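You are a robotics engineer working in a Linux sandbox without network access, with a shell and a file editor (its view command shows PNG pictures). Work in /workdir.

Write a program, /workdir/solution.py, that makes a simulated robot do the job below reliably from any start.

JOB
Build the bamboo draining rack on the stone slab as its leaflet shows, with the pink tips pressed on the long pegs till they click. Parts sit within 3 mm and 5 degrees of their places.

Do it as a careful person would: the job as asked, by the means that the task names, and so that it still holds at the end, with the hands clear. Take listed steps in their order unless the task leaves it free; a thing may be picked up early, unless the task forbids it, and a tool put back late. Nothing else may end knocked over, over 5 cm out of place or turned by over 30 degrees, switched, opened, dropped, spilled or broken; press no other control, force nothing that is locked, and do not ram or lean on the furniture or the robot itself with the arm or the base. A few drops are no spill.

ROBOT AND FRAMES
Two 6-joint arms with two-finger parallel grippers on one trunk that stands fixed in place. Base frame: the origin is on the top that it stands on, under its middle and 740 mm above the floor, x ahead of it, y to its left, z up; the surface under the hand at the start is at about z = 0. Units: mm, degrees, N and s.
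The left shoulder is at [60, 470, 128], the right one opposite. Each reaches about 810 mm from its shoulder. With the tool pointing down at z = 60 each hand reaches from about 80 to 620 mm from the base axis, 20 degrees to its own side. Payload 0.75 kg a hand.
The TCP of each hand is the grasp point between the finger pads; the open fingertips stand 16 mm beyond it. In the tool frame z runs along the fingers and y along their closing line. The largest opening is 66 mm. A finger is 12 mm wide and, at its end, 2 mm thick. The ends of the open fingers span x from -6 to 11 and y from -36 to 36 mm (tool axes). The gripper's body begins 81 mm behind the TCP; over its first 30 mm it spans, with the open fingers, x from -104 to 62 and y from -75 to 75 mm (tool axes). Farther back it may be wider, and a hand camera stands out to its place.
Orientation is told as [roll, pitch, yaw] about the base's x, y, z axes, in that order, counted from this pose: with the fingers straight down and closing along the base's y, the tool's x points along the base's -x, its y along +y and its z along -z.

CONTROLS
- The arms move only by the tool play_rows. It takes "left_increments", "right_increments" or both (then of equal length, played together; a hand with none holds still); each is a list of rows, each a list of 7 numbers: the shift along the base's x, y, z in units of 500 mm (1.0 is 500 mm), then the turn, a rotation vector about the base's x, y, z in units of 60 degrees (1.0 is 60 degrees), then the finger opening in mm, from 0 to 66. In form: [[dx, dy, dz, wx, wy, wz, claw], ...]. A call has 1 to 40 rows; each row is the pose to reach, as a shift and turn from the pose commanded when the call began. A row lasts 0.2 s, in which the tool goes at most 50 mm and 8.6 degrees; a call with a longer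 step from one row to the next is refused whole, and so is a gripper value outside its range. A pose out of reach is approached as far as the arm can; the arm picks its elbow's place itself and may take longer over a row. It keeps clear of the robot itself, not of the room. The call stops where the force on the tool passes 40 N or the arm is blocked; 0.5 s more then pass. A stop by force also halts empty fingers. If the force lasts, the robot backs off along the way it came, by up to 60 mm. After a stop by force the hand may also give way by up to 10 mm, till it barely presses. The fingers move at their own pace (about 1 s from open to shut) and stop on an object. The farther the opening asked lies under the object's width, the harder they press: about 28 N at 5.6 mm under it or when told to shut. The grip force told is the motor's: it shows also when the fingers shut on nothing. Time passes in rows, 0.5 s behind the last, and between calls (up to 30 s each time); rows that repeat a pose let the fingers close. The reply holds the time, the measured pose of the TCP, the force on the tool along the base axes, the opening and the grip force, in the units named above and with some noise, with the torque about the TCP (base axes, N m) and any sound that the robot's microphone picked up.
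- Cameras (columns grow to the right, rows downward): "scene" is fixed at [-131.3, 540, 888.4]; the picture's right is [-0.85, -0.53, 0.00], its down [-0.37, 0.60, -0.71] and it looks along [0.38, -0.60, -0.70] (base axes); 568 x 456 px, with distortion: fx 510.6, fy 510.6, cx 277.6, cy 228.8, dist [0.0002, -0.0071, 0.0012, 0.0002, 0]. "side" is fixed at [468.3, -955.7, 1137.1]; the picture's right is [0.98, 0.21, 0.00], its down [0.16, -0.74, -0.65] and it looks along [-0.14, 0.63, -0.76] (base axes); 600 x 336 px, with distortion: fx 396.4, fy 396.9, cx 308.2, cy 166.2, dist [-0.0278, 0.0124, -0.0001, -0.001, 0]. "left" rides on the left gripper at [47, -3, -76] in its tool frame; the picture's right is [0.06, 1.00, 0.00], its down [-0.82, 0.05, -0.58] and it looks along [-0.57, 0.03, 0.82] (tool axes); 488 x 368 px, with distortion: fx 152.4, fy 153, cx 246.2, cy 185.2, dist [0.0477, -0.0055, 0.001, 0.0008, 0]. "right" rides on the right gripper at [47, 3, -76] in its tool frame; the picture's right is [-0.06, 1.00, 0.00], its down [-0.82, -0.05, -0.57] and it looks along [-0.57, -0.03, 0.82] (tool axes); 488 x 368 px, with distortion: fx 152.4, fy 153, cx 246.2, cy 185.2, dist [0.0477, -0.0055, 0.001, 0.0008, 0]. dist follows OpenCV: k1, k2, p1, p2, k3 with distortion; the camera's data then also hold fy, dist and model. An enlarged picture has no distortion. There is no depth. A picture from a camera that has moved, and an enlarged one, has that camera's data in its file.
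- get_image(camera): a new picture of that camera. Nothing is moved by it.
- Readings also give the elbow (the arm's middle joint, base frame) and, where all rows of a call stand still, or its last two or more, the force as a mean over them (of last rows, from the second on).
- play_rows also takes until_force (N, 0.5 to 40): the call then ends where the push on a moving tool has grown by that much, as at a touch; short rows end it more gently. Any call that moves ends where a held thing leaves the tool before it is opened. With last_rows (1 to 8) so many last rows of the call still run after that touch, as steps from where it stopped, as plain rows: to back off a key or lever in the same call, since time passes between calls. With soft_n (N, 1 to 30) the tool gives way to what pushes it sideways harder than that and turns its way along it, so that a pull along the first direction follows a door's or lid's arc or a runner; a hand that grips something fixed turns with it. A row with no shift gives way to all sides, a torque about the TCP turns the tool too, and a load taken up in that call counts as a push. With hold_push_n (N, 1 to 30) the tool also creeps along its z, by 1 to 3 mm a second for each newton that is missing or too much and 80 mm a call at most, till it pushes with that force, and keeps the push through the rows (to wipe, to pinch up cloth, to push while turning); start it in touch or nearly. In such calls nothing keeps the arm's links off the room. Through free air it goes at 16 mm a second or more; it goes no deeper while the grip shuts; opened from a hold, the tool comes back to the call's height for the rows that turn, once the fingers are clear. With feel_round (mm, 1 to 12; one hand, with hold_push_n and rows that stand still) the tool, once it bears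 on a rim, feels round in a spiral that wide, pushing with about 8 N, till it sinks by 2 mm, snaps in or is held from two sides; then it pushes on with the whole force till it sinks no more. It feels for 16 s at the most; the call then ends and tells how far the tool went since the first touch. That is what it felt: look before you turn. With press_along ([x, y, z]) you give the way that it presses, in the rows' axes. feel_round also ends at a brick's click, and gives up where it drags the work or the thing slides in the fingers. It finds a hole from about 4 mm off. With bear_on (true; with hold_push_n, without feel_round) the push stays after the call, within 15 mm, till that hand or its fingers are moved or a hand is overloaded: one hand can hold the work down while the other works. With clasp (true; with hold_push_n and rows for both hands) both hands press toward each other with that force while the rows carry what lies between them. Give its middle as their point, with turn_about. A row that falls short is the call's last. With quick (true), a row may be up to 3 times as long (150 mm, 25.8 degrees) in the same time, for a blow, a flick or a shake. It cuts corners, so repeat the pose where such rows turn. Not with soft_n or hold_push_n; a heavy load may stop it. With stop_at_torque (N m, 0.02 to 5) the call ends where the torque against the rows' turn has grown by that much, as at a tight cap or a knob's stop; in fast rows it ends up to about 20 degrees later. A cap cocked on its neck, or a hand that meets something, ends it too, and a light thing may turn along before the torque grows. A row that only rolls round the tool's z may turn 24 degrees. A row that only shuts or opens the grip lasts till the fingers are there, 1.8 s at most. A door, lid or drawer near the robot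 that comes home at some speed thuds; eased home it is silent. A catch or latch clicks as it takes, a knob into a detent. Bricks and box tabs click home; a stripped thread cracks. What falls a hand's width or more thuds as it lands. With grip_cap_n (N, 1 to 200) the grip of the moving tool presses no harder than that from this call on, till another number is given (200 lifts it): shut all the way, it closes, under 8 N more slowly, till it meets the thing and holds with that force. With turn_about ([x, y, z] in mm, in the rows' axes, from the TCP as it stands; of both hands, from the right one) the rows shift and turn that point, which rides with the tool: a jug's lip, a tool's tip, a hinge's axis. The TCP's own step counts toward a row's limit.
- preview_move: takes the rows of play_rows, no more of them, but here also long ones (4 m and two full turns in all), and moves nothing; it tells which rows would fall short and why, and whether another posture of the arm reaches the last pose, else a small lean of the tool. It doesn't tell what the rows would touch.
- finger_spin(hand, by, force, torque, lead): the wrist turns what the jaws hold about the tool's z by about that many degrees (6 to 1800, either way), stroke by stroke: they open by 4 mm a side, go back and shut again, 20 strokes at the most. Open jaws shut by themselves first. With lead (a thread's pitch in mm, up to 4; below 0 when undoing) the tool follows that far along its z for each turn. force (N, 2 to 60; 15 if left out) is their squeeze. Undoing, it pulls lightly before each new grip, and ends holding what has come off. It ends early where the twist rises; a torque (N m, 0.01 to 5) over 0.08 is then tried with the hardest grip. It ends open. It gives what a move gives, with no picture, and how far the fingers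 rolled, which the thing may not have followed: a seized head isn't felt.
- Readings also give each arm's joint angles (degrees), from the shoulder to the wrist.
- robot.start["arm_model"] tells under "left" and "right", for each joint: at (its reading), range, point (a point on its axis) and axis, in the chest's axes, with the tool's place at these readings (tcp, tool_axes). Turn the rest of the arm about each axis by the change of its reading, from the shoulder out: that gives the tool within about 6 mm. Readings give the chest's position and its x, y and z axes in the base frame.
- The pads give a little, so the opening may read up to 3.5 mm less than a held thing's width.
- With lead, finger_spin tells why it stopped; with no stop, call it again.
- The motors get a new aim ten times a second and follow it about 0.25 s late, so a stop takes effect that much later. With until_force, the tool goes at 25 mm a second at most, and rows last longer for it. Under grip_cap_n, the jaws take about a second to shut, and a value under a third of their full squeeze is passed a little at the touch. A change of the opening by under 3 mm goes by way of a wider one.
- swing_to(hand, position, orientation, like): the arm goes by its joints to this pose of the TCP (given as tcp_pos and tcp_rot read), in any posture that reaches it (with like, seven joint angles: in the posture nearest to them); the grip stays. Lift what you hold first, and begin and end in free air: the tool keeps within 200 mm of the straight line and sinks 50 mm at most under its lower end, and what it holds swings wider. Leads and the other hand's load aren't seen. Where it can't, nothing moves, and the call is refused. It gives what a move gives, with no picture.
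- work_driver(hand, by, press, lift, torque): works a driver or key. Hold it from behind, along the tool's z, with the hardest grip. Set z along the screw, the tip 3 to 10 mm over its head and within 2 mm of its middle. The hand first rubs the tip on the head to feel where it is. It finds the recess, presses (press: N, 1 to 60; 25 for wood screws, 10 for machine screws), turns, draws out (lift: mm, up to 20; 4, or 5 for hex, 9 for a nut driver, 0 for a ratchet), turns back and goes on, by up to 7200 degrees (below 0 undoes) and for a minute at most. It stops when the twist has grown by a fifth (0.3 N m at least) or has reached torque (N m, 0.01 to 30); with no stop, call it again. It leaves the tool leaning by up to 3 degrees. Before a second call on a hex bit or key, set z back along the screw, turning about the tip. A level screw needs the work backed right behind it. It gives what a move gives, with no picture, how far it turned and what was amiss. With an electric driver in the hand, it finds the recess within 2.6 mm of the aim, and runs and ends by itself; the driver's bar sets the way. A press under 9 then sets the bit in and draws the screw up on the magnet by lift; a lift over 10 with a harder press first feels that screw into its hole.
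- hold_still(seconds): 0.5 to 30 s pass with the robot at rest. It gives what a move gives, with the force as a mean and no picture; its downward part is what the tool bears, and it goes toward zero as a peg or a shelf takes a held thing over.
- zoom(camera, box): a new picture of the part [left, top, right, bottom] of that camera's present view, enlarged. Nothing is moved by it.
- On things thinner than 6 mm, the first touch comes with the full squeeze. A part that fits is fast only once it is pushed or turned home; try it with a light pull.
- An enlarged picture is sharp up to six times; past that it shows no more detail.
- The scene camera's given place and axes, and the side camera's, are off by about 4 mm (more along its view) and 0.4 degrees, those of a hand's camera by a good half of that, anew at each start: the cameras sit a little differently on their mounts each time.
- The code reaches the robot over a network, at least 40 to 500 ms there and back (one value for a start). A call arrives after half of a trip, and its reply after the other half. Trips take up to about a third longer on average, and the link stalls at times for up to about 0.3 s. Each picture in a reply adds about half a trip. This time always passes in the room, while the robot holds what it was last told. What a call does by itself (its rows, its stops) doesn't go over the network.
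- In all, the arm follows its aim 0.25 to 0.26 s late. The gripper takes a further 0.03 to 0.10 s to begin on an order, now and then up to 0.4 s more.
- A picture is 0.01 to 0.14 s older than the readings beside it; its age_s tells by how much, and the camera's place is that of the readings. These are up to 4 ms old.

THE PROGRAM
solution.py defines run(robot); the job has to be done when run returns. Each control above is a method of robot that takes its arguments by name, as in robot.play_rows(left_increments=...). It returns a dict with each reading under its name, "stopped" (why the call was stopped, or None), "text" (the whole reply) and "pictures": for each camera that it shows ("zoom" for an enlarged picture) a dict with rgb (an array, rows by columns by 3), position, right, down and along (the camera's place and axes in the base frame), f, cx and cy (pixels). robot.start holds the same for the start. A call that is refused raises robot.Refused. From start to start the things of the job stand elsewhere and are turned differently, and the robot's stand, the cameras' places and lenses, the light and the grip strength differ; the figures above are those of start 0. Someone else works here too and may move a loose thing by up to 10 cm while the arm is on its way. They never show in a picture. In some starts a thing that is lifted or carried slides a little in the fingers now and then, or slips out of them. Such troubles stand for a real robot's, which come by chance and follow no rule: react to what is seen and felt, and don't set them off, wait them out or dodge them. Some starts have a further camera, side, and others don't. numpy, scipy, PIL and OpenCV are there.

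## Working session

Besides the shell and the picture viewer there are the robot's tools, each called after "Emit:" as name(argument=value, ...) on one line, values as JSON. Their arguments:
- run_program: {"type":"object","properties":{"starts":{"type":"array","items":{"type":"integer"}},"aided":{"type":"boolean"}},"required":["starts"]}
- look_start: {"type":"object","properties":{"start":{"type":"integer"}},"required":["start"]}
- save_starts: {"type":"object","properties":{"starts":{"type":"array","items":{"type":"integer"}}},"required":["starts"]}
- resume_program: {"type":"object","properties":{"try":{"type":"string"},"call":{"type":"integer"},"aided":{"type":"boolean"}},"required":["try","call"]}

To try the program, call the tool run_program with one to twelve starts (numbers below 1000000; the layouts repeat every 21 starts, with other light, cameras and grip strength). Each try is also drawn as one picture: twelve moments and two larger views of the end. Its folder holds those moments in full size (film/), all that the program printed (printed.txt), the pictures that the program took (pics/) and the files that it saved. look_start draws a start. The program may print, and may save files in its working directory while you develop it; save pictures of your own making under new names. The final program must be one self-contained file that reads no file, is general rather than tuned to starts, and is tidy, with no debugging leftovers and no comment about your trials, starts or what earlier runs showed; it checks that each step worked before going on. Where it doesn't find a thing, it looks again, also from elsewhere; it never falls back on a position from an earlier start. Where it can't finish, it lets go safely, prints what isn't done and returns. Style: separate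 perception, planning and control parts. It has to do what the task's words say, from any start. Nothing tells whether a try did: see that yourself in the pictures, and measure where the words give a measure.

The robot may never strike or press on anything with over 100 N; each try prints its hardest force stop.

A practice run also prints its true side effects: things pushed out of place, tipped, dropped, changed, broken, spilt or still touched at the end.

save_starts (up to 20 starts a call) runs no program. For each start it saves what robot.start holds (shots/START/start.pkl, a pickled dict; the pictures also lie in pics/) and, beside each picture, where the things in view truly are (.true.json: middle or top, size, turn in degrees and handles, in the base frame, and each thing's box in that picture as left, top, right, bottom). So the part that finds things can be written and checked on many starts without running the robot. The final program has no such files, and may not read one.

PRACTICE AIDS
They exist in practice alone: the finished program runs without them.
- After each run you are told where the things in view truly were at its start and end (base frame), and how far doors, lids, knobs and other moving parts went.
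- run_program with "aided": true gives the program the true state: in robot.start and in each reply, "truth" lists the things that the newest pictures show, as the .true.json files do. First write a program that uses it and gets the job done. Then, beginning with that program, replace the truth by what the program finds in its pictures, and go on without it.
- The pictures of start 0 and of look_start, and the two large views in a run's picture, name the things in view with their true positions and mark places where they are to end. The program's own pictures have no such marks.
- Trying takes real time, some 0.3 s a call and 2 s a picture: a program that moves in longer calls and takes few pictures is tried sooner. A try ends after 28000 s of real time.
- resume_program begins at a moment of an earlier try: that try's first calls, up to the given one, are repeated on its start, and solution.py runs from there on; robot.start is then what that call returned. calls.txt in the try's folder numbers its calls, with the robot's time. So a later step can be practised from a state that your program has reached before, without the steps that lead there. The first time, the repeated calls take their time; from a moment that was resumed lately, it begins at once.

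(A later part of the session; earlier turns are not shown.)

Emit:
run_program(starts=[0,1,2,3,4,5,6,7,8,9], aided=true)

```text
start 0: the program ran to its end; ended at 33 s after 34 calls; force stops 0; side effects: none; picture: runs/011_start0/film.png
truly, at the start (base frame, mm): drip slab middle [293.0, -137.0, 11.0], turned -90.0 degrees; notched rail middle [417.0, -115.0, 19.0], turned -86.0 degrees; notched rail middle [472.0, -82.0, 19.0], turned -91.0 degrees; cross bar middle [191.0, 161.0, 10.0], turned -7.0 degrees; cross bar middle [286.0, 211.0, 10.0], turned -172.0 degrees; cross bar middle [148.0, -175.0, 10.0], turned 165.0 degrees; cross bar middle [346.0, 143.0, 10.0], turned 8.0 degrees; long peg middle [208.0, -347.0, 69.0], turned -108.0 degrees; long peg middle [248.0, -359.0, 69.0], turned -108.0 degrees; long peg middle [287.0, -372.0, 69.0], turned -108.0 degrees; long peg middle [326.0, -384.0, 69.0], turned -108.0 degrees; short peg middle [195.0, -389.0, 46.0], turned -108.0 degrees; short peg middle [234.0, -401.0, 46.0], turned -108.0 degrees; short peg middle [273.0, -414.0, 46.0], turned -108.0 degrees; short peg middle [312.0, -426.0, 46.0], turned -108.0 degrees; cup plate middle [517.0, 214.0, 7.0], turned 177.0 degrees
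truly, at the end (base frame, mm): drip slab middle [293.0, -137.0, 11.0], turned -90.0 degrees; notched rail middle [417.0, -115.0, 19.0], turned -86.0 degrees; notched rail middle [472.0, -82.0, 19.0], turned -91.0 degrees; cross bar middle [191.0, 161.0, 10.0], turned -7.0 degrees; cross bar middle [286.0, 211.0, 10.0], turned -172.0 degrees; cross bar middle [148.0, -175.0, 10.0], turned 165.0 degrees; cross bar middle [346.0, 143.0, 10.0], turned 8.0 degrees; long peg middle [208.0, -347.0, 69.0], turned -108.0 degrees; long peg middle [248.0, -359.0, 69.0], turned -108.0 degrees; long peg middle [287.0, -372.0, 69.0], turned -108.0 degrees; long peg middle [326.0, -384.0, 69.0], turned -108.0 degrees; short peg middle [195.0, -389.0, 46.0], turned -108.0 degrees; short peg middle [234.0, -401.0, 46.0], turned -108.0 degrees; short peg middle [273.0, -414.0, 46.0], turned -108.0 degrees; short peg middle [312.0, -426.0, 46.0], turned -108.0 degrees; cup plate middle [517.0, 214.0, 7.0], turned 177.0 degrees

start 1: the program ran to its end; ended at 33 s after 34 calls; force stops 0; side effects: none; picture: runs/011_start1/film.png
truly, at the start (base frame, mm): drip slab middle [300.0, -145.0, 11.0], turned -89.0 degrees; notched rail middle [429.0, -116.0, 19.0], turned -94.0 degrees; notched rail middle [477.0, -135.0, 19.0], turned -90.0 degrees; cross bar middle [107.0, 49.0, 10.0], turned 2.0 degrees; cross bar middle [266.0, 166.0, 10.0], turned 8.0 degrees; cross bar middle [316.0, 154.0, 10.0], turned 3.0 degrees; cross bar middle [166.0, -1.0, 10.0], turned 164.0 degrees; long peg middle [219.0, -350.0, 69.0], turned -97.0 degrees; long peg middle [260.0, -354.0, 69.0], turned -97.0 degrees; long peg middle [301.0, -359.0, 69.0], turned -97.0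 degrees; long peg middle [341.0, -364.0, 69.0], turned -97.0 degrees; short peg middle [214.0, -393.0, 46.0], turned -97.0 degrees; short peg middle [255.0, -398.0, 46.0], turned -97.0 degrees; short peg middle [295.0, -403.0, 46.0], turned -97.0 degrees; short peg middle [336.0, -408.0, 46.0], turned -97.0 degrees; cup plate middle [430.0, 138.0, 7.0], turned -23.0 degrees
truly, at the end (base frame, mm): drip slab middle [300.0, -145.0, 11.0], turned -89.0 degrees; notched rail middle [429.0, -116.0, 19.0], turned -94.0 degrees; notched rail middle [477.0, -135.0, 19.0], turned -90.0 degrees; cross bar middle [107.0, 49.0, 10.0], turned 2.0 degrees; cross bar middle [266.0, 166.0, 10.0], turned 8.0 degrees; cross bar middle [316.0, 154.0, 10.0], turned 3.0 degrees; cross bar middle [166.0, -1.0, 10.0], turned 164.0 degrees; long peg middle [219.0, -350.0, 69.0], turned -97.0 degrees; long peg middle [260.0, -354.0, 69.0], turned -97.0 degrees; long peg middle [301.0, -359.0, 69.0], turned -97.0 degrees; long peg middle [341.0, -364.0, 69.0], turned -97.0 degrees; short peg middle [214.0, -393.0, 46.0], turned -97.0 degrees; short peg middle [255.0, -398.0, 46.0], turned -97.0 degrees; short peg middle [295.0, -403.0, 46.0], turned -97.0 degrees; short peg middle [336.0, -408.0, 46.0], turned -97.0 degrees; cup plate middle [430.0, 138.0, 7.0], turned -23.0 degrees

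start 2: the program ran to its end; ended at 31 s after 34 calls; force stops 0; side effects: none; picture: runs/011_start2/film.png
truly, at the start (base frame, mm): drip slab middle [274.0, -134.0, 11.0], turned -85.0 degrees; notched rail middle [430.0, -123.0, 19.0], turned -88.0 degrees; notched rail middle [477.0, -135.0, 19.0], turned -90.0 degrees; cross bar middle [179.0, 132.0, 10.0], turned -20.0 degrees; cross bar middle [294.0, 172.0, 10.0], turned 2.0 degrees; cross bar middle [334.0, 130.0, 10.0], turned 0.0 degrees; cross bar middle [376.0, 149.0, 10.0], turned 0.0 degrees; long peg middle [238.0, -341.0, 69.0], turned -90.0 degrees; long peg middle [279.0, -341.0, 69.0], turned -90.0 degrees; long peg middle [320.0, -341.0, 69.0], turned -90.0 degrees; long peg middle [361.0, -341.0, 69.0], turned -90.0 degrees; short peg middle [238.0, -385.0, 46.0], turned -90.0 degrees; short peg middle [279.0, -385.0, 46.0], turned -90.0 degrees; short peg middle [320.0, -385.0, 46.0], turned -90.0 degrees; short peg middle [361.0, -385.0, 46.0], turned -90.0 degrees; cup plate middle [454.0, 125.0, 7.0], turned 7.0 degrees
truly, at the end (base frame, mm): drip slab middle [274.0, -134.0, 11.0], turned -85.0 degrees; notched rail middle [430.0, -123.0, 19.0], turned -88.0 degrees; notched rail middle [477.0, -135.0, 19.0], turned -90.0 degrees; cross bar middle [179.0, 132.0, 10.0], turned -20.0 degrees; cross bar middle [294.0, 172.0, 10.0], turned 2.0 degrees; cross bar middle [334.0, 130.0, 10.0], turned 0.0 degrees; cross bar middle [376.0, 149.0, 10.0], turned 0.0 degrees; long peg middle [238.0, -341.0, 69.0], turned -90.0 degrees; long peg middle [279.0, -341.0, 69.0], turned -90.0 degrees; long peg middle [320.0, -341.0, 69.0], turned -90.0 degrees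; long peg middle [361.0, -341.0, 69.0], turned -90.0 degrees; short peg middle [238.0, -385.0, 46.0], turned -90.0 degrees; short peg middle [279.0, -385.0, 46.0], turned -90.0 degrees; short peg middle [320.0, -385.0, 46.0], turned -90.0 degrees; short peg middle [361.0, -385.0, 46.0], turned -90.0 degrees; cup plate middle [454.0, 125.0, 7.0], turned 7.0 degrees

start 3: the program ran to its end; ended at 31 s after 34 calls; force stops 0; side effects: none; picture: runs/011_start3/film.png
truly, at the start (base frame, mm): drip slab middle [141.0, -187.0, 11.0], turned -165.0 degrees; notched rail middle [387.0, -15.0, 19.0], turned -92.0 degrees; notched rail middle [482.0, -127.0, 19.0], turned -91.0 degrees; cross bar middle [231.0, 112.0, 10.0], turned -177.0 degrees; cross bar middle [274.0, 168.0, 10.0], turned -3.0 degrees; cross bar middle [331.0, 45.0, 10.0], turned -1.0 degrees; cross bar middle [141.0, 38.0, 10.0], turned 165.0 degrees; long peg middle [319.0, -347.0, 69.0], turned -92.0 degrees; long peg middle [360.0, -349.0, 69.0], turned -92.0 degrees; long peg middle [401.0, -350.0, 69.0], turned -92.0 degrees; long peg middle [442.0, -351.0, 69.0], turned -92.0 degrees; short peg middle [317.0, -391.0, 46.0], turned -92.0 degrees; short peg middle [358.0, -393.0, 46.0], turned -92.0 degrees; short peg middle [399.0, -394.0, 46.0], turned -92.0 degrees; short peg middle [440.0, -395.0, 46.0], turned -92.0 degrees; cup plate middle [460.0, 129.0, 7.0], turned 5.0 degrees
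truly, at the end (base frame, mm): drip slab middle [141.0, -187.0, 11.0], turned -165.0 degrees; notched rail middle [387.0, -15.0, 19.0], turned -92.0 degrees; notched rail middle [482.0, -127.0, 19.0], turned -91.0 degrees; cross bar middle [231.0, 112.0, 10.0], turned -177.0 degrees; cross bar middle [274.0, 168.0, 10.0], turned -3.0 degrees; cross bar middle [331.0, 45.0, 10.0], turned -1.0 degrees; cross bar middle [141.0, 38.0, 10.0], turned 165.0 degrees; long peg middle [319.0, -347.0, 69.0], turned -92.0 degrees; long peg middle [360.0, -349.0, 69.0], turned -92.0 degrees; long peg middle [401.0, -350.0, 69.0], turned -92.0 degrees; long peg middle [442.0, -351.0, 69.0], turned -92.0 degrees; short peg middle [317.0, -391.0, 46.0], turned -92.0 degrees; short peg middle [358.0, -393.0, 46.0], turned -92.0 degrees; short peg middle [399.0, -394.0, 46.0], turned -92.0 degrees; short peg middle [440.0, -395.0, 46.0], turned -92.0 degrees; cup plate middle [460.0, 129.0, 7.0], turned 5.0 degrees

start 4: the program ran to its end; ended at 46 s after 34 calls; force stops 0; side effects: none; picture: runs/011_start4/film.png
truly, at the start (base frame, mm): drip slab middle [308.0, -130.0, 11.0], turned -88.0 degrees; notched rail middle [428.0, -170.0, 19.0], turned -88.0 degrees; notched rail middle [476.0, -169.0, 19.0], turned -89.0 degrees; cross bar middle [241.0, 198.0, 10.0], turned 141.0 degrees; cross bar middle [148.0, 114.0, 10.0], turned 180.0 degrees; cross bar middle [337.0, 124.0, 10.0], turned 3.0 degrees; cross bar middle [393.0, 130.0, 10.0], turned -5.0 degrees; long peg middle [205.0, -333.0, 69.0], turned -107.0 degrees; long peg middle [244.0, -345.0, 69.0], turned -107.0 degrees; long peg middle [283.0, -357.0, 69.0], turned -107.0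 degrees; long peg middle [322.0, -369.0, 69.0], turned -107.0 degrees; short peg middle [192.0, -375.0, 46.0], turned -107.0 degrees; short peg middle [231.0, -387.0, 46.0], turned -107.0 degrees; short peg middle [270.0, -399.0, 46.0], turned -107.0 degrees; short peg middle [309.0, -411.0, 46.0], turned -107.0 degrees; cup plate middle [464.0, 151.0, 7.0], turned -1.0 degrees
truly, at the end (base frame, mm): drip slab middle [308.0, -130.0, 11.0], turned -88.0 degrees; notched rail middle [428.0, -170.0, 19.0], turned -88.0 degrees; notched rail middle [476.0, -169.0, 19.0], turned -89.0 degrees; cross bar middle [241.0, 198.0, 10.0], turned 141.0 degrees; cross bar middle [148.0, 114.0, 10.0], turned 180.0 degrees; cross bar middle [337.0, 124.0, 10.0], turned 3.0 degrees; cross bar middle [393.0, 130.0, 10.0], turned -5.0 degrees; long peg middle [205.0, -333.0, 69.0], turned -107.0 degrees; long peg middle [244.0, -345.0, 69.0], turned -107.0 degrees; long peg middle [283.0, -357.0, 69.0], turned -107.0 degrees; long peg middle [322.0, -369.0, 69.0], turned -107.0 degrees; short peg middle [192.0, -375.0, 46.0], turned -107.0 degrees; short peg middle [231.0, -387.0, 46.0], turned -107.0 degrees; short peg middle [270.0, -399.0, 46.0], turned -107.0 degrees; short peg middle [309.0, -411.0, 46.0], turned -107.0 degrees; cup plate middle [464.0, 151.0, 7.0], turned -1.0 degrees

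start 5: the program ran to its end; ended at 34 s after 34 calls; force stops 0; side effects: none; picture: runs/011_start5/film.png
truly, at the start (base frame, mm): drip slab middle [300.0, -135.0, 11.0], turned -90.0 degrees; notched rail middle [418.0, -200.0, 19.0], turned -89.0 degrees; notched rail middle [484.0, -171.0, 19.0], turned -86.0 degrees; cross bar middle [216.0, 148.0, 10.0], turned -18.0 degrees; cross bar middle [282.0, 131.0, 10.0], turned -176.0 degrees; cross bar middle [52.0, 158.0, 10.0], turned 18.0 degrees; cross bar middle [358.0, 114.0, 10.0], turned 2.0 degrees; long peg middle [248.0, -361.0, 69.0], turned -91.0 degrees; long peg middle [289.0, -361.0, 69.0], turned -91.0 degrees; long peg middle [330.0, -362.0, 69.0], turned -91.0 degrees; long peg middle [371.0, -363.0, 69.0], turned -91.0 degrees; short peg middle [247.0, -405.0, 46.0], turned -91.0 degrees; short peg middle [288.0, -405.0, 46.0], turned -91.0 degrees; short peg middle [329.0, -406.0, 46.0], turned -91.0 degrees; short peg middle [370.0, -407.0, 46.0], turned -91.0 degrees; cup plate middle [457.0, 86.0, 7.0], turned -13.0 degrees
truly, at the end (base frame, mm): drip slab middle [300.0, -135.0, 11.0], turned -90.0 degrees; notched rail middle [418.0, -200.0, 19.0], turned -89.0 degrees; notched rail middle [484.0, -171.0, 19.0], turned -86.0 degrees; cross bar middle [216.0, 148.0, 10.0], turned -18.0 degrees; cross bar middle [282.0, 131.0, 10.0], turned -176.0 degrees; cross bar middle [52.0, 158.0, 10.0], turned 18.0 degrees; cross bar middle [358.0, 114.0, 10.0], turned 2.0 degrees; long peg middle [248.0, -361.0, 69.0], turned -91.0 degrees; long peg middle [289.0, -361.0, 69.0], turned -91.0 degrees; long peg middle [330.0, -362.0, 69.0], turned -91.0 degrees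; long peg middle [371.0, -363.0, 69.0], turned -91.0 degrees; short peg middle [247.0, -405.0, 46.0], turned -91.0 degrees; short peg middle [288.0, -405.0, 46.0], turned -91.0 degrees; short peg middle [329.0, -406.0, 46.0], turned -91.0 degrees; short peg middle [370.0, -407.0, 46.0], turned -91.0 degrees; cup plate middle [457.0, 86.0, 7.0], turned -13.0 degrees

start 6: the program ran to its end; ended at 28 s after 34 calls; force stops 0; side effects: none; picture: runs/011_start6/film.png
truly, at the start (base frame, mm): drip slab middle [300.0, -135.0, 11.0], turned -90.0 degrees; notched rail middle [411.0, -127.0, 19.0], turned -92.0 degrees; notched rail middle [480.0, -138.0, 19.0], turned -92.0 degrees; cross bar middle [113.0, 191.0, 10.0], turned 46.0 degrees; cross bar middle [316.0, 134.0, 10.0], turned 25.0 degrees; cross bar middle [124.0, -16.0, 10.0], turned 46.0 degrees; cross bar middle [473.0, 112.0, 10.0], turned 88.0 degrees; long peg middle [274.0, -355.0, 69.0], turned -102.0 degrees; long peg middle [314.0, -363.0, 69.0], turned -102.0 degrees; long peg middle [355.0, -372.0, 69.0], turned -102.0 degrees; long peg middle [395.0, -381.0, 69.0], turned -102.0 degrees; short peg middle [265.0, -398.0, 46.0], turned -102.0 degrees; short peg middle [305.0, -406.0, 46.0], turned -102.0 degrees; short peg middle [345.0, -415.0, 46.0], turned -102.0 degrees; short peg middle [385.0, -424.0, 46.0], turned -102.0 degrees; cup plate middle [536.0, 194.0, 7.0], turned 84.0 degrees
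truly, at the end (base frame, mm): drip slab middle [300.0, -135.0, 11.0], turned -90.0 degrees; notched rail middle [411.0, -127.0, 19.0], turned -92.0 degrees; notched rail middle [480.0, -138.0, 19.0], turned -92.0 degrees; cross bar middle [113.0, 191.0, 10.0], turned 46.0 degrees; cross bar middle [316.0, 134.0, 10.0], turned 25.0 degrees; cross bar middle [124.0, -16.0, 10.0], turned 46.0 degrees; cross bar middle [473.0, 112.0, 10.0], turned 88.0 degrees; long peg middle [274.0, -355.0, 69.0], turned -102.0 degrees; long peg middle [314.0, -363.0, 69.0], turned -102.0 degrees; long peg middle [355.0, -372.0, 69.0], turned -102.0 degrees; long peg middle [395.0, -381.0, 69.0], turned -102.0 degrees; short peg middle [265.0, -398.0, 46.0], turned -102.0 degrees; short peg middle [305.0, -406.0, 46.0], turned -102.0 degrees; short peg middle [345.0, -415.0, 46.0], turned -102.0 degrees; short peg middle [385.0, -424.0, 46.0], turned -102.0 degrees; cup plate middle [536.0, 194.0, 7.0], turned 84.0 degrees

start 7: the program ran to its end; ended at 40 s after 34 calls; force stops 0; side effects: none; picture: runs/011_start7/film.png
truly, at the start (base frame, mm): drip slab middle [300.0, -135.0, 11.0], turned -90.0 degrees; notched rail middle [430.0, -138.0, 19.0], turned -86.0 degrees; notched rail middle [490.0, -118.0, 19.0], turned -92.0 degrees; cross bar middle [133.0, -68.0, 10.0], turned 136.0 degrees; cross bar middle [114.0, 103.0, 10.0], turned -19.0 degrees; cross bar middle [410.0, 91.0, 10.0], turned -88.0 degrees; cross bar middle [261.0, 165.0, 10.0], turned 150.0 degrees; long peg middle [260.0, -383.0, 69.0], turned -67.0 degrees; long peg middle [298.0, -367.0, 69.0], turned -67.0 degrees; long peg middle [335.0, -352.0, 69.0], turned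 -67.0 degrees; long peg middle [373.0, -336.0, 69.0], turned -67.0 degrees; short peg middle [277.0, -424.0, 46.0], turned -67.0 degrees; short peg middle [315.0, -408.0, 46.0], turned -67.0 degrees; short peg middle [352.0, -392.0, 46.0], turned -67.0 degrees; short peg middle [390.0, -376.0, 46.0], turned -67.0 degrees; cup plate middle [514.0, 194.0, 7.0], turned 93.0 degrees
truly, at the end (base frame, mm): drip slab middle [300.0, -135.0, 11.0], turned -90.0 degrees; notched rail middle [430.0, -138.0, 19.0], turned -86.0 degrees; notched rail middle [490.0, -118.0, 19.0], turned -92.0 degrees; cross bar middle [133.0, -68.0, 10.0], turned 136.0 degrees; cross bar middle [114.0, 103.0, 10.0], turned -19.0 degrees; cross bar middle [410.0, 91.0, 10.0], turned -88.0 degrees; cross bar middle [261.0, 165.0, 10.0], turned 150.0 degrees; long peg middle [260.0, -383.0, 69.0], turned -67.0 degrees; long peg middle [298.0, -367.0, 69.0], turned -67.0 degrees; long peg middle [335.0, -352.0, 69.0], turned -67.0 degrees; long peg middle [373.0, -336.0, 69.0], turned -67.0 degrees; short peg middle [277.0, -424.0, 46.0], turned -67.0 degrees; short peg middle [315.0, -408.0, 46.0], turned -67.0 degrees; short peg middle [352.0, -392.0, 46.0], turned -67.0 degrees; short peg middle [390.0, -376.0, 46.0], turned -67.0 degrees; cup plate middle [514.0, 194.0, 7.0], turned 93.0 degrees

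start 8: the program ran to its end; ended at 44 s after 34 calls; force stops 0; side effects: none; picture: runs/011_start8/film.png
truly, at the start (base frame, mm): drip slab middle [271.0, -127.0, 11.0], turned -82.0 degrees; notched rail middle [419.0, -133.0, 19.0], turned -95.0 degrees; notched rail middle [477.0, -135.0, 19.0], turned -90.0 degrees; cross bar middle [136.0, 213.0, 10.0], turned -150.0 degrees; cross bar middle [238.0, 167.0, 10.0], turned 27.0 degrees; cross bar middle [341.0, 135.0, 10.0], turned -4.0 degrees; cross bar middle [446.0, 146.0, 10.0], turned -20.0 degrees; long peg middle [210.0, -340.0, 69.0], turned -86.0 degrees; long peg middle [251.0, -338.0, 69.0], turned -86.0 degrees; long peg middle [292.0, -335.0, 69.0], turned -86.0 degrees; long peg middle [333.0, -332.0, 69.0], turned -86.0 degrees; short peg middle [213.0, -384.0, 46.0], turned -86.0 degrees; short peg middle [254.0, -382.0, 46.0], turned -86.0 degrees; short peg middle [295.0, -379.0, 46.0], turned -86.0 degrees; short peg middle [336.0, -376.0, 46.0], turned -86.0 degrees; cup plate middle [579.0, 145.0, 7.0], turned -60.0 degrees
truly, at the end (base frame, mm): drip slab middle [271.0, -127.0, 11.0], turned -82.0 degrees; notched rail middle [419.0, -133.0, 19.0], turned -95.0 degrees; notched rail middle [477.0, -135.0, 19.0], turned -90.0 degrees; cross bar middle [136.0, 213.0, 10.0], turned -150.0 degrees; cross bar middle [238.0, 167.0, 10.0], turned 27.0 degrees; cross bar middle [341.0, 135.0, 10.0], turned -4.0 degrees; cross bar middle [446.0, 146.0, 10.0], turned -20.0 degrees; long peg middle [210.0, -340.0, 69.0], turned -86.0 degrees; long peg middle [251.0, -338.0, 69.0], turned -86.0 degrees; long peg middle [292.0, -335.0, 69.0], turned -86.0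 degrees; long peg middle [333.0, -332.0, 69.0], turned -86.0 degrees; short peg middle [213.0, -384.0, 46.0], turned -86.0 degrees; short peg middle [254.0, -382.0, 46.0], turned -86.0 degrees; short peg middle [295.0, -379.0, 46.0], turned -86.0 degrees; short peg middle [336.0, -376.0, 46.0], turned -86.0 degrees; cup plate middle [579.0, 145.0, 7.0], turned -60.0 degrees

start 9: the program ran to its end; ended at 40 s after 34 calls; force stops 0; side effects: none; picture: runs/011_start9/film.png
truly, at the start (base frame, mm): drip slab middle [165.0, -107.0, 11.0], turned -86.0 degrees; notched rail middle [407.0, -180.0, 19.0], turned -79.0 degrees; notched rail middle [477.0, -135.0, 19.0], turned -90.0 degrees; cross bar middle [185.0, 219.0, 10.0], turned 159.0 degrees; cross bar middle [265.0, 207.0, 10.0], turned -169.0 degrees; cross bar middle [327.0, 103.0, 10.0], turned 0.0 degrees; cross bar middle [381.0, 129.0, 10.0], turned 15.0 degrees; long peg middle [162.0, -334.0, 69.0], turned -82.0 degrees; long peg middle [203.0, -329.0, 69.0], turned -82.0 degrees; long peg middle [244.0, -323.0, 69.0], turned -82.0 degrees; long peg middle [284.0, -317.0, 69.0], turned -82.0 degrees; short peg middle [168.0, -378.0, 46.0], turned -82.0 degrees; short peg middle [209.0, -372.0, 46.0], turned -82.0 degrees; short peg middle [249.0, -367.0, 46.0], turned -82.0 degrees; short peg middle [290.0, -361.0, 46.0], turned -82.0 degrees; cup plate middle [458.0, 149.0, 7.0], turned 1.0 degrees
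truly, at the end (base frame, mm): drip slab middle [165.0, -107.0, 11.0], turned -86.0 degrees; notched rail middle [407.0, -180.0, 19.0], turned -79.0 degrees; notched rail middle [477.0, -135.0, 19.0], turned -90.0 degrees; cross bar middle [185.0, 219.0, 10.0], turned 159.0 degrees; cross bar middle [265.0, 207.0, 10.0], turned -169.0 degrees; cross bar middle [327.0, 103.0, 10.0], turned 0.0 degrees; cross bar middle [381.0, 129.0, 10.0], turned 15.0 degrees; long peg middle [162.0, -334.0, 69.0], turned -82.0 degrees; long peg middle [203.0, -329.0, 69.0], turned -82.0 degrees; long peg middle [244.0, -323.0, 69.0], turned -82.0 degrees; long peg middle [284.0, -317.0, 69.0], turned -82.0 degrees; short peg middle [168.0, -378.0, 46.0], turned -82.0 degrees; short peg middle [209.0, -372.0, 46.0], turned -82.0 degrees; short peg middle [249.0, -367.0, 46.0], turned -82.0 degrees; short peg middle [290.0, -361.0, 46.0], turned -82.0 degrees; cup plate middle [458.0, 149.0, 7.0], turned 1.0 degrees
```

Emit:
run_program(starts=[10,11,12,13,14,15,16,17,18,19], aided=true)

```text
start 10: the program ran to its end; ended at 32 s after 34 calls; force stops 0; side effects: none; picture: runs/012_start10/film.png
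truly, at the start (base frame, mm): drip slab middle [299.0, -130.0, 11.0], turned -90.0 degrees; notched rail middle [412.0, -172.0, 19.0], turned -88.0 degrees; notched rail middle [466.0, -167.0, 19.0], turned -92.0 degrees; cross bar middle [111.0, 56.0, 10.0], turned 10.0 degrees; cross bar middle [178.0, 14.0, 10.0], turned -4.0 degrees; cross bar middle [318.0, 130.0, 10.0], turned -26.0 degrees; cross bar middle [183.0, 221.0, 10.0], turned -24.0 degrees; long peg middle [219.0, -362.0, 69.0], turned -77.0 degrees; long peg middle [258.0, -352.0, 69.0], turned -77.0 degrees; long peg middle [298.0, -343.0, 69.0], turned -77.0 degrees; long peg middle [338.0, -333.0, 69.0], turned -77.0 degrees; short peg middle [229.0, -404.0, 46.0], turned -77.0 degrees; short peg middle [268.0, -395.0, 46.0], turned -77.0 degrees; short peg middle [308.0, -386.0, 46.0], turned -77.0 degrees; short peg middle [348.0, -376.0, 46.0], turned -77.0 degrees; cup plate middle [547.0, 237.0, 7.0], turned 174.0 degrees
truly, at the end (base frame, mm): drip slab middle [299.0, -130.0, 11.0], turned -90.0 degrees; notched rail middle [412.0, -172.0, 19.0], turned -88.0 degrees; notched rail middle [466.0, -167.0, 19.0], turned -92.0 degrees; cross bar middle [111.0, 56.0, 10.0], turned 10.0 degrees; cross bar middle [178.0, 14.0, 10.0], turned -4.0 degrees; cross bar middle [318.0, 130.0, 10.0], turned -26.0 degrees; cross bar middle [183.0, 221.0, 10.0], turned -24.0 degrees; long peg middle [219.0, -362.0, 69.0], turned -77.0 degrees; long peg middle [258.0, -352.0, 69.0], turned -77.0 degrees; long peg middle [298.0, -343.0, 69.0], turned -77.0 degrees; long peg middle [338.0, -333.0, 69.0], turned -77.0 degrees; short peg middle [229.0, -404.0, 46.0], turned -77.0 degrees; short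 peg middle [268.0, -395.0, 46.0], turned -77.0 degrees; short peg middle [308.0, -386.0, 46.0], turned -77.0 degrees; short peg middle [348.0, -376.0, 46.0], turned -77.0 degrees; cup plate middle [547.0, 237.0, 7.0], turned 174.0 degrees

start 11: the program ran to its end; ended at 32 s after 34 calls; force stops 0; side effects: none; picture: runs/012_start11/film.png
truly, at the start (base frame, mm): drip slab middle [306.0, -132.0, 11.0], turned -92.0 degrees; notched rail middle [436.0, -113.0, 19.0], turned -91.0 degrees; notched rail middle [477.0, -135.0, 19.0], turned -90.0 degrees; cross bar middle [175.0, 227.0, 10.0], turned 29.0 degrees; cross bar middle [331.0, 129.0, 10.0], turned 6.0 degrees; cross bar middle [121.0, -112.0, 10.0], turned 35.0 degrees; cross bar middle [280.0, 172.0, 10.0], turned 6.0 degrees; long peg middle [181.0, -355.0, 69.0], turned -85.0 degrees; long peg middle [222.0, -352.0, 69.0], turned -85.0 degrees; long peg middle [262.0, -348.0, 69.0], turned -85.0 degrees; long peg middle [303.0, -345.0, 69.0], turned -85.0 degrees; short peg middle [184.0, -399.0, 46.0], turned -85.0 degrees; short peg middle [225.0, -396.0, 46.0], turned -85.0 degrees; short peg middle [266.0, -392.0, 46.0], turned -85.0 degrees; short peg middle [307.0, -389.0, 46.0], turned -85.0 degrees; cup plate middle [450.0, 145.0, 7.0], turned 3.0 degrees
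truly, at the end (base frame, mm): drip slab middle [306.0, -132.0, 11.0], turned -92.0 degrees; notched rail middle [436.0, -113.0, 19.0], turned -91.0 degrees; notched rail middle [477.0, -135.0, 19.0], turned -90.0 degrees; cross bar middle [175.0, 227.0, 10.0], turned 29.0 degrees; cross bar middle [331.0, 129.0, 10.0], turned 6.0 degrees; cross bar middle [121.0, -112.0, 10.0], turned 35.0 degrees; cross bar middle [280.0, 172.0, 10.0], turned 6.0 degrees; long peg middle [181.0, -355.0, 69.0], turned -85.0 degrees; long peg middle [222.0, -352.0, 69.0], turned -85.0 degrees; long peg middle [262.0, -348.0, 69.0], turned -85.0 degrees; long peg middle [303.0, -345.0, 69.0], turned -85.0 degrees; short peg middle [184.0, -399.0, 46.0], turned -85.0 degrees; short peg middle [225.0, -396.0, 46.0], turned -85.0 degrees; short peg middle [266.0, -392.0, 46.0], turned -85.0 degrees; short peg middle [307.0, -389.0, 46.0], turned -85.0 degrees; cup plate middle [450.0, 145.0, 7.0], turned 3.0 degrees

start 12: the program ran to its end; ended at 40 s after 34 calls; force stops 0; side effects: none; picture: runs/012_start12/film.png
truly, at the start (base frame, mm): drip slab middle [303.0, -134.0, 11.0], turned -86.0 degrees; notched rail middle [430.0, -157.0, 19.0], turned -92.0 degrees; notched rail middle [477.0, -135.0, 19.0], turned -90.0 degrees; cross bar middle [154.0, 184.0, 10.0], turned -136.0 degrees; cross bar middle [272.0, 120.0, 10.0], turned -168.0 degrees; cross bar middle [140.0, -132.0, 10.0], turned 164.0 degrees; cross bar middle [344.0, 135.0, 10.0], turned -2.0 degrees; long peg middle [235.0, -355.0, 69.0], turned -95.0 degrees; long peg middle [276.0, -359.0, 69.0], turned -95.0 degrees; long peg middle [317.0, -363.0, 69.0], turned -95.0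 degrees; long peg middle [358.0, -366.0, 69.0], turned -95.0 degrees; short peg middle [231.0, -399.0, 46.0], turned -95.0 degrees; short peg middle [272.0, -403.0, 46.0], turned -95.0 degrees; short peg middle [313.0, -406.0, 46.0], turned -95.0 degrees; short peg middle [354.0, -410.0, 46.0], turned -95.0 degrees; cup plate middle [458.0, 125.0, 7.0], turned 3.0 degrees
truly, at the end (base frame, mm): drip slab middle [303.0, -134.0, 11.0], turned -86.0 degrees; notched rail middle [430.0, -157.0, 19.0], turned -92.0 degrees; notched rail middle [477.0, -135.0, 19.0], turned -90.0 degrees; cross bar middle [154.0, 184.0, 10.0], turned -136.0 degrees; cross bar middle [272.0, 120.0, 10.0], turned -168.0 degrees; cross bar middle [140.0, -132.0, 10.0], turned 164.0 degrees; cross bar middle [344.0, 135.0, 10.0], turned -2.0 degrees; long peg middle [235.0, -355.0, 69.0], turned -95.0 degrees; long peg middle [276.0, -359.0, 69.0], turned -95.0 degrees; long peg middle [317.0, -363.0, 69.0], turned -95.0 degrees; long peg middle [358.0, -366.0, 69.0], turned -95.0 degrees; short peg middle [231.0, -399.0, 46.0], turned -95.0 degrees; short peg middle [272.0, -403.0, 46.0], turned -95.0 degrees; short peg middle [313.0, -406.0, 46.0], turned -95.0 degrees; short peg middle [354.0, -410.0, 46.0], turned -95.0 degrees; cup plate middle [458.0, 125.0, 7.0], turned 3.0 degrees

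start 13: the program ran to its end; ended at 37 s after 34 calls; force stops 0; side effects: none; picture: runs/012_start13/film.png
truly, at the start (base frame, mm): drip slab middle [310.0, -129.0, 11.0], turned -90.0 degrees; notched rail middle [430.0, -143.0, 19.0], turned -92.0 degrees; notched rail middle [494.0, -153.0, 19.0], turned -89.0 degrees; cross bar middle [137.0, 213.0, 10.0], turned -155.0 degrees; cross bar middle [259.0, 164.0, 10.0], turned 22.0 degrees; cross bar middle [104.0, 12.0, 10.0], turned -163.0 degrees; cross bar middle [401.0, 140.0, 10.0], turned 13.0 degrees; long peg middle [185.0, -324.0, 69.0], turned -104.0 degrees; long peg middle [224.0, -333.0, 69.0], turned -104.0 degrees; long peg middle [264.0, -343.0, 69.0], turned -104.0 degrees; long peg middle [304.0, -353.0, 69.0], turned -104.0 degrees; short peg middle [174.0, -367.0, 46.0], turned -104.0 degrees; short peg middle [214.0, -376.0, 46.0], turned -104.0 degrees; short peg middle [254.0, -386.0, 46.0], turned -104.0 degrees; short peg middle [294.0, -395.0, 46.0], turned -104.0 degrees; cup plate middle [522.0, 166.0, 7.0], turned -82.0 degrees
truly, at the end (base frame, mm): drip slab middle [310.0, -129.0, 11.0], turned -90.0 degrees; notched rail middle [430.0, -143.0, 19.0], turned -92.0 degrees; notched rail middle [494.0, -153.0, 19.0], turned -89.0 degrees; cross bar middle [137.0, 213.0, 10.0], turned -155.0 degrees; cross bar middle [259.0, 164.0, 10.0], turned 22.0 degrees; cross bar middle [104.0, 12.0, 10.0], turned -163.0 degrees; cross bar middle [401.0, 140.0, 10.0], turned 13.0 degrees; long peg middle [185.0, -324.0, 69.0], turned -104.0 degrees; long peg middle [224.0, -333.0, 69.0], turned -104.0 degrees; long peg middle [264.0, -343.0, 69.0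], turned -104.0 degrees; long peg middle [304.0, -353.0, 69.0], turned -104.0 degrees; short peg middle [174.0, -367.0, 46.0], turned -104.0 degrees; short peg middle [214.0, -376.0, 46.0], turned -104.0 degrees; short peg middle [254.0, -386.0, 46.0], turned -104.0 degrees; short peg middle [294.0, -395.0, 46.0], turned -104.0 degrees; cup plate middle [522.0, 166.0, 7.0], turned -82.0 degrees

start 14: the program ran to its end; ended at 28 s after 34 calls; force stops 0; side effects: none; picture: runs/012_start14/film.png
truly, at the start (base frame, mm): drip slab middle [315.0, -140.0, 11.0], turned -89.0 degrees; notched rail middle [437.0, -126.0, 19.0], turned -89.0 degrees; notched rail middle [490.0, -112.0, 19.0], turned -88.0 degrees; cross bar middle [235.0, 142.0, 10.0], turned 0.0 degrees; cross bar middle [336.0, 127.0, 10.0], turned 6.0 degrees; cross bar middle [155.0, 59.0, 10.0], turned -160.0 degrees; cross bar middle [411.0, 123.0, 10.0], turned -1.0 degrees; long peg middle [274.0, -359.0, 69.0], turned -118.0 degrees; long peg middle [310.0, -378.0, 69.0], turned -118.0 degrees; long peg middle [346.0, -397.0, 69.0], turned -118.0 degrees; long peg middle [382.0, -416.0, 69.0], turned -118.0 degrees; short peg middle [253.0, -398.0, 46.0], turned -118.0 degrees; short peg middle [289.0, -417.0, 46.0], turned -118.0 degrees; short peg middle [326.0, -436.0, 46.0], turned -118.0 degrees; short peg middle [362.0, -455.0, 46.0], turned -118.0 degrees; cup plate middle [522.0, 161.0, 7.0], turned -118.0 degrees
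truly, at the end (base frame, mm): drip slab middle [315.0, -140.0, 11.0], turned -89.0 degrees; notched rail middle [437.0, -126.0, 19.0], turned -89.0 degrees; notched rail middle [490.0, -112.0, 19.0], turned -88.0 degrees; cross bar middle [235.0, 142.0, 10.0], turned 0.0 degrees; cross bar middle [336.0, 127.0, 10.0], turned 6.0 degrees; cross bar middle [155.0, 59.0, 10.0], turned -160.0 degrees; cross bar middle [411.0, 123.0, 10.0], turned -1.0 degrees; long peg middle [274.0, -359.0, 69.0], turned -118.0 degrees; long peg middle [310.0, -378.0, 69.0], turned -118.0 degrees; long peg middle [346.0, -397.0, 69.0], turned -118.0 degrees; long peg middle [382.0, -416.0, 69.0], turned -118.0 degrees; short peg middle [253.0, -398.0, 46.0], turned -118.0 degrees; short peg middle [289.0, -417.0, 46.0], turned -118.0 degrees; short peg middle [326.0, -436.0, 46.0], turned -118.0 degrees; short peg middle [362.0, -455.0, 46.0], turned -118.0 degrees; cup plate middle [522.0, 161.0, 7.0], turned -118.0 degrees

start 15: the program ran to its end; ended at 34 s after 34 calls; force stops 0; side effects: none; picture: runs/012_start15/film.png
truly, at the start (base frame, mm): drip slab middle [300.0, -135.0, 11.0], turned -90.0 degrees; notched rail middle [428.0, -139.0, 19.0], turned -91.0 degrees; notched rail middle [476.0, -119.0, 19.0], turned -91.0 degrees; cross bar middle [125.0, 136.0, 10.0], turned 156.0 degrees; cross bar middle [191.0, 39.0, 10.0], turned 180.0 degrees; cross bar middle [126.0, -127.0, 10.0], turned -17.0 degrees; cross bar middle [294.0, 128.0, 10.0], turned 4.0 degrees; long peg middle [254.0, -384.0, 69.0], turned -84.0 degrees; long peg middle [295.0, -380.0, 69.0], turned -84.0 degrees; long peg middle [335.0, -375.0, 69.0], turned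 -84.0 degrees; long peg middle [376.0, -370.0, 69.0], turned -84.0 degrees; short peg middle [259.0, -428.0, 46.0], turned -84.0 degrees; short peg middle [300.0, -423.0, 46.0], turned -84.0 degrees; short peg middle [340.0, -419.0, 46.0], turned -84.0 degrees; short peg middle [381.0, -414.0, 46.0], turned -84.0 degrees; cup plate middle [505.0, 173.0, 7.0], turned -166.0 degrees
truly, at the end (base frame, mm): drip slab middle [300.0, -135.0, 11.0], turned -90.0 degrees; notched rail middle [428.0, -139.0, 19.0], turned -91.0 degrees; notched rail middle [476.0, -119.0, 19.0], turned -91.0 degrees; cross bar middle [125.0, 136.0, 10.0], turned 156.0 degrees; cross bar middle [191.0, 39.0, 10.0], turned 180.0 degrees; cross bar middle [126.0, -127.0, 10.0], turned -17.0 degrees; cross bar middle [294.0, 128.0, 10.0], turned 4.0 degrees; long peg middle [254.0, -384.0, 69.0], turned -84.0 degrees; long peg middle [295.0, -380.0, 69.0], turned -84.0 degrees; long peg middle [335.0, -375.0, 69.0], turned -84.0 degrees; long peg middle [376.0, -370.0, 69.0], turned -84.0 degrees; short peg middle [259.0, -428.0, 46.0], turned -84.0 degrees; short peg middle [300.0, -423.0, 46.0], turned -84.0 degrees; short peg middle [340.0, -419.0, 46.0], turned -84.0 degrees; short peg middle [381.0, -414.0, 46.0], turned -84.0 degrees; cup plate middle [505.0, 173.0, 7.0], turned -166.0 degrees

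start 16: the program ran to its end; ended at 41 s after 34 calls; force stops 0; side effects: none; picture: runs/012_start16/film.png
truly, at the start (base frame, mm): drip slab middle [300.0, -135.0, 11.0], turned -90.0 degrees; notched rail middle [425.0, -126.0, 19.0], turned -93.0 degrees; notched rail middle [491.0, -142.0, 19.0], turned -94.0 degrees; cross bar middle [255.0, 174.0, 10.0], turned 8.0 degrees; cross bar middle [126.0, 44.0, 10.0], turned -136.0 degrees; cross bar middle [305.0, 120.0, 10.0], turned 2.0 degrees; cross bar middle [374.0, 141.0, 10.0], turned -5.0 degrees; long peg middle [250.0, -374.0, 69.0], turned -105.0 degrees; long peg middle [289.0, -384.0, 69.0], turned -105.0 degrees; long peg middle [329.0, -394.0, 69.0], turned -105.0 degrees; long peg middle [369.0, -405.0, 69.0], turned -105.0 degrees; short peg middle [239.0, -416.0, 46.0], turned -105.0 degrees; short peg middle [278.0, -427.0, 46.0], turned -105.0 degrees; short peg middle [318.0, -437.0, 46.0], turned -105.0 degrees; short peg middle [358.0, -447.0, 46.0], turned -105.0 degrees; cup plate middle [516.0, 189.0, 7.0], turned -157.0 degrees
truly, at the end (base frame, mm): drip slab middle [300.0, -135.0, 11.0], turned -90.0 degrees; notched rail middle [425.0, -126.0, 19.0], turned -93.0 degrees; notched rail middle [491.0, -142.0, 19.0], turned -94.0 degrees; cross bar middle [255.0, 174.0, 10.0], turned 8.0 degrees; cross bar middle [126.0, 44.0, 10.0], turned -136.0 degrees; cross bar middle [305.0, 120.0, 10.0], turned 2.0 degrees; cross bar middle [374.0, 141.0, 10.0], turned -5.0 degrees; long peg middle [250.0, -374.0, 69.0], turned -105.0 degrees; long peg middle [289.0, -384.0, 69.0], turned -105.0 degrees; long peg middle [329.0, -394.0, 69.0], turned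 -105.0 degrees; long peg middle [369.0, -405.0, 69.0], turned -105.0 degrees; short peg middle [239.0, -416.0, 46.0], turned -105.0 degrees; short peg middle [278.0, -427.0, 46.0], turned -105.0 degrees; short peg middle [318.0, -437.0, 46.0], turned -105.0 degrees; short peg middle [358.0, -447.0, 46.0], turned -105.0 degrees; cup plate middle [516.0, 189.0, 7.0], turned -157.0 degrees

start 17: the program ran to its end; ended at 32 s after 34 calls; force stops 0; side effects: none; picture: runs/012_start17/film.png
truly, at the start (base frame, mm): drip slab middle [299.0, -142.0, 11.0], turned -92.0 degrees; notched rail middle [427.0, -150.0, 19.0], turned -86.0 degrees; notched rail middle [488.0, -115.0, 19.0], turned -88.0 degrees; cross bar middle [234.0, 139.0, 10.0], turned 8.0 degrees; cross bar middle [282.0, 130.0, 10.0], turned 0.0 degrees; cross bar middle [405.0, 114.0, 10.0], turned 16.0 degrees; cross bar middle [151.0, 10.0, 10.0], turned -18.0 degrees; long peg middle [202.0, -353.0, 69.0], turned -86.0 degrees; long peg middle [243.0, -350.0, 69.0], turned -86.0 degrees; long peg middle [284.0, -347.0, 69.0], turned -86.0 degrees; long peg middle [325.0, -344.0, 69.0], turned -86.0 degrees; short peg middle [205.0, -397.0, 46.0], turned -86.0 degrees; short peg middle [246.0, -394.0, 46.0], turned -86.0 degrees; short peg middle [287.0, -391.0, 46.0], turned -86.0 degrees; short peg middle [328.0, -388.0, 46.0], turned -86.0 degrees; cup plate middle [527.0, 149.0, 7.0], turned 80.0 degrees
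truly, at the end (base frame, mm): drip slab middle [299.0, -142.0, 11.0], turned -92.0 degrees; notched rail middle [427.0, -150.0, 19.0], turned -86.0 degrees; notched rail middle [488.0, -115.0, 19.0], turned -88.0 degrees; cross bar middle [234.0, 139.0, 10.0], turned 8.0 degrees; cross bar middle [282.0, 130.0, 10.0], turned 0.0 degrees; cross bar middle [405.0, 114.0, 10.0], turned 16.0 degrees; cross bar middle [151.0, 10.0, 10.0], turned -18.0 degrees; long peg middle [202.0, -353.0, 69.0], turned -86.0 degrees; long peg middle [243.0, -350.0, 69.0], turned -86.0 degrees; long peg middle [284.0, -347.0, 69.0], turned -86.0 degrees; long peg middle [325.0, -344.0, 69.0], turned -86.0 degrees; short peg middle [205.0, -397.0, 46.0], turned -86.0 degrees; short peg middle [246.0, -394.0, 46.0], turned -86.0 degrees; short peg middle [287.0, -391.0, 46.0], turned -86.0 degrees; short peg middle [328.0, -388.0, 46.0], turned -86.0 degrees; cup plate middle [527.0, 149.0, 7.0], turned 80.0 degrees

start 18: the program ran to its end; ended at 40 s after 34 calls; force stops 0; side effects: none; picture: runs/012_start18/film.png
truly, at the start (base frame, mm): drip slab middle [282.0, -145.0, 11.0], turned -91.0 degrees; notched rail middle [398.0, -112.0, 19.0], turned -90.0 degrees; notched rail middle [457.0, -154.0, 19.0], turned -87.0 degrees; cross bar middle [149.0, -47.0, 10.0], turned 165.0 degrees; cross bar middle [203.0, 131.0, 10.0], turned -150.0 degrees; cross bar middle [305.0, 173.0, 10.0], turned -9.0 degrees; cross bar middle [417.0, 158.0, 10.0], turned -6.0 degrees; long peg middle [248.0, -341.0, 69.0], turned -91.0 degrees; long peg middle [289.0, -342.0, 69.0], turned -91.0 degrees; long peg middle [330.0, -343.0, 69.0], turned -91.0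 degrees; long peg middle [371.0, -343.0, 69.0], turned -91.0 degrees; short peg middle [247.0, -385.0, 46.0], turned -91.0 degrees; short peg middle [288.0, -386.0, 46.0], turned -91.0 degrees; short peg middle [329.0, -387.0, 46.0], turned -91.0 degrees; short peg middle [370.0, -387.0, 46.0], turned -91.0 degrees; cup plate middle [508.0, 148.0, 7.0], turned -22.0 degrees
truly, at the end (base frame, mm): drip slab middle [282.0, -145.0, 11.0], turned -91.0 degrees; notched rail middle [398.0, -112.0, 19.0], turned -90.0 degrees; notched rail middle [457.0, -154.0, 19.0], turned -87.0 degrees; cross bar middle [149.0, -47.0, 10.0], turned 165.0 degrees; cross bar middle [203.0, 131.0, 10.0], turned -150.0 degrees; cross bar middle [305.0, 173.0, 10.0], turned -9.0 degrees; cross bar middle [417.0, 158.0, 10.0], turned -6.0 degrees; long peg middle [248.0, -341.0, 69.0], turned -91.0 degrees; long peg middle [289.0, -342.0, 69.0], turned -91.0 degrees; long peg middle [330.0, -343.0, 69.0], turned -91.0 degrees; long peg middle [371.0, -343.0, 69.0], turned -91.0 degrees; short peg middle [247.0, -385.0, 46.0], turned -91.0 degrees; short peg middle [288.0, -386.0, 46.0], turned -91.0 degrees; short peg middle [329.0, -387.0, 46.0], turned -91.0 degrees; short peg middle [370.0, -387.0, 46.0], turned -91.0 degrees; cup plate middle [508.0, 148.0, 7.0], turned -22.0 degrees

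start 19: the program ran to its end; ended at 31 s after 34 calls; force stops 0; side effects: none; picture: runs/012_start19/film.png
truly, at the start (base frame, mm): drip slab middle [274.0, -131.0, 11.0], turned -92.0 degrees; notched rail middle [402.0, -117.0, 19.0], turned -91.0 degrees; notched rail middle [468.0, -49.0, 19.0], turned 96.0 degrees; cross bar middle [206.0, 162.0, 10.0], turned -5.0 degrees; cross bar middle [258.0, 172.0, 10.0], turned 8.0 degrees; cross bar middle [352.0, 141.0, 10.0], turned -1.0 degrees; cross bar middle [91.0, -10.0, 10.0], turned -178.0 degrees; long peg middle [256.0, -345.0, 69.0], turned -95.0 degrees; long peg middle [297.0, -349.0, 69.0], turned -95.0 degrees; long peg middle [338.0, -352.0, 69.0], turned -95.0 degrees; long peg middle [379.0, -355.0, 69.0], turned -95.0 degrees; short peg middle [253.0, -389.0, 46.0], turned -95.0 degrees; short peg middle [294.0, -392.0, 46.0], turned -95.0 degrees; short peg middle [334.0, -396.0, 46.0], turned -95.0 degrees; short peg middle [375.0, -399.0, 46.0], turned -95.0 degrees; cup plate middle [499.0, 189.0, 7.0], turned -87.0 degrees
truly, at the end (base frame, mm): drip slab middle [274.0, -131.0, 11.0], turned -92.0 degrees; notched rail middle [402.0, -117.0, 19.0], turned -91.0 degrees; notched rail middle [468.0, -49.0, 19.0], turned 96.0 degrees; cross bar middle [206.0, 162.0, 10.0], turned -5.0 degrees; cross bar middle [258.0, 172.0, 10.0], turned 8.0 degrees; cross bar middle [352.0, 141.0, 10.0], turned -1.0 degrees; cross bar middle [91.0, -10.0, 10.0], turned -178.0 degrees; long peg middle [256.0, -345.0, 69.0], turned -95.0 degrees; long peg middle [297.0, -349.0, 69.0], turned -95.0 degrees; long peg middle [338.0, -352.0, 69.0], turned -95.0 degrees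; long peg middle [379.0, -355.0, 69.0], turned -95.0 degrees; short peg middle [253.0, -389.0, 46.0], turned -95.0 degrees; short peg middle [294.0, -392.0, 46.0], turned -95.0 degrees; short peg middle [334.0, -396.0, 46.0], turned -95.0 degrees; short peg middle [375.0, -399.0, 46.0], turned -95.0 degrees; cup plate middle [499.0, 189.0, 7.0], turned -87.0 degrees
```

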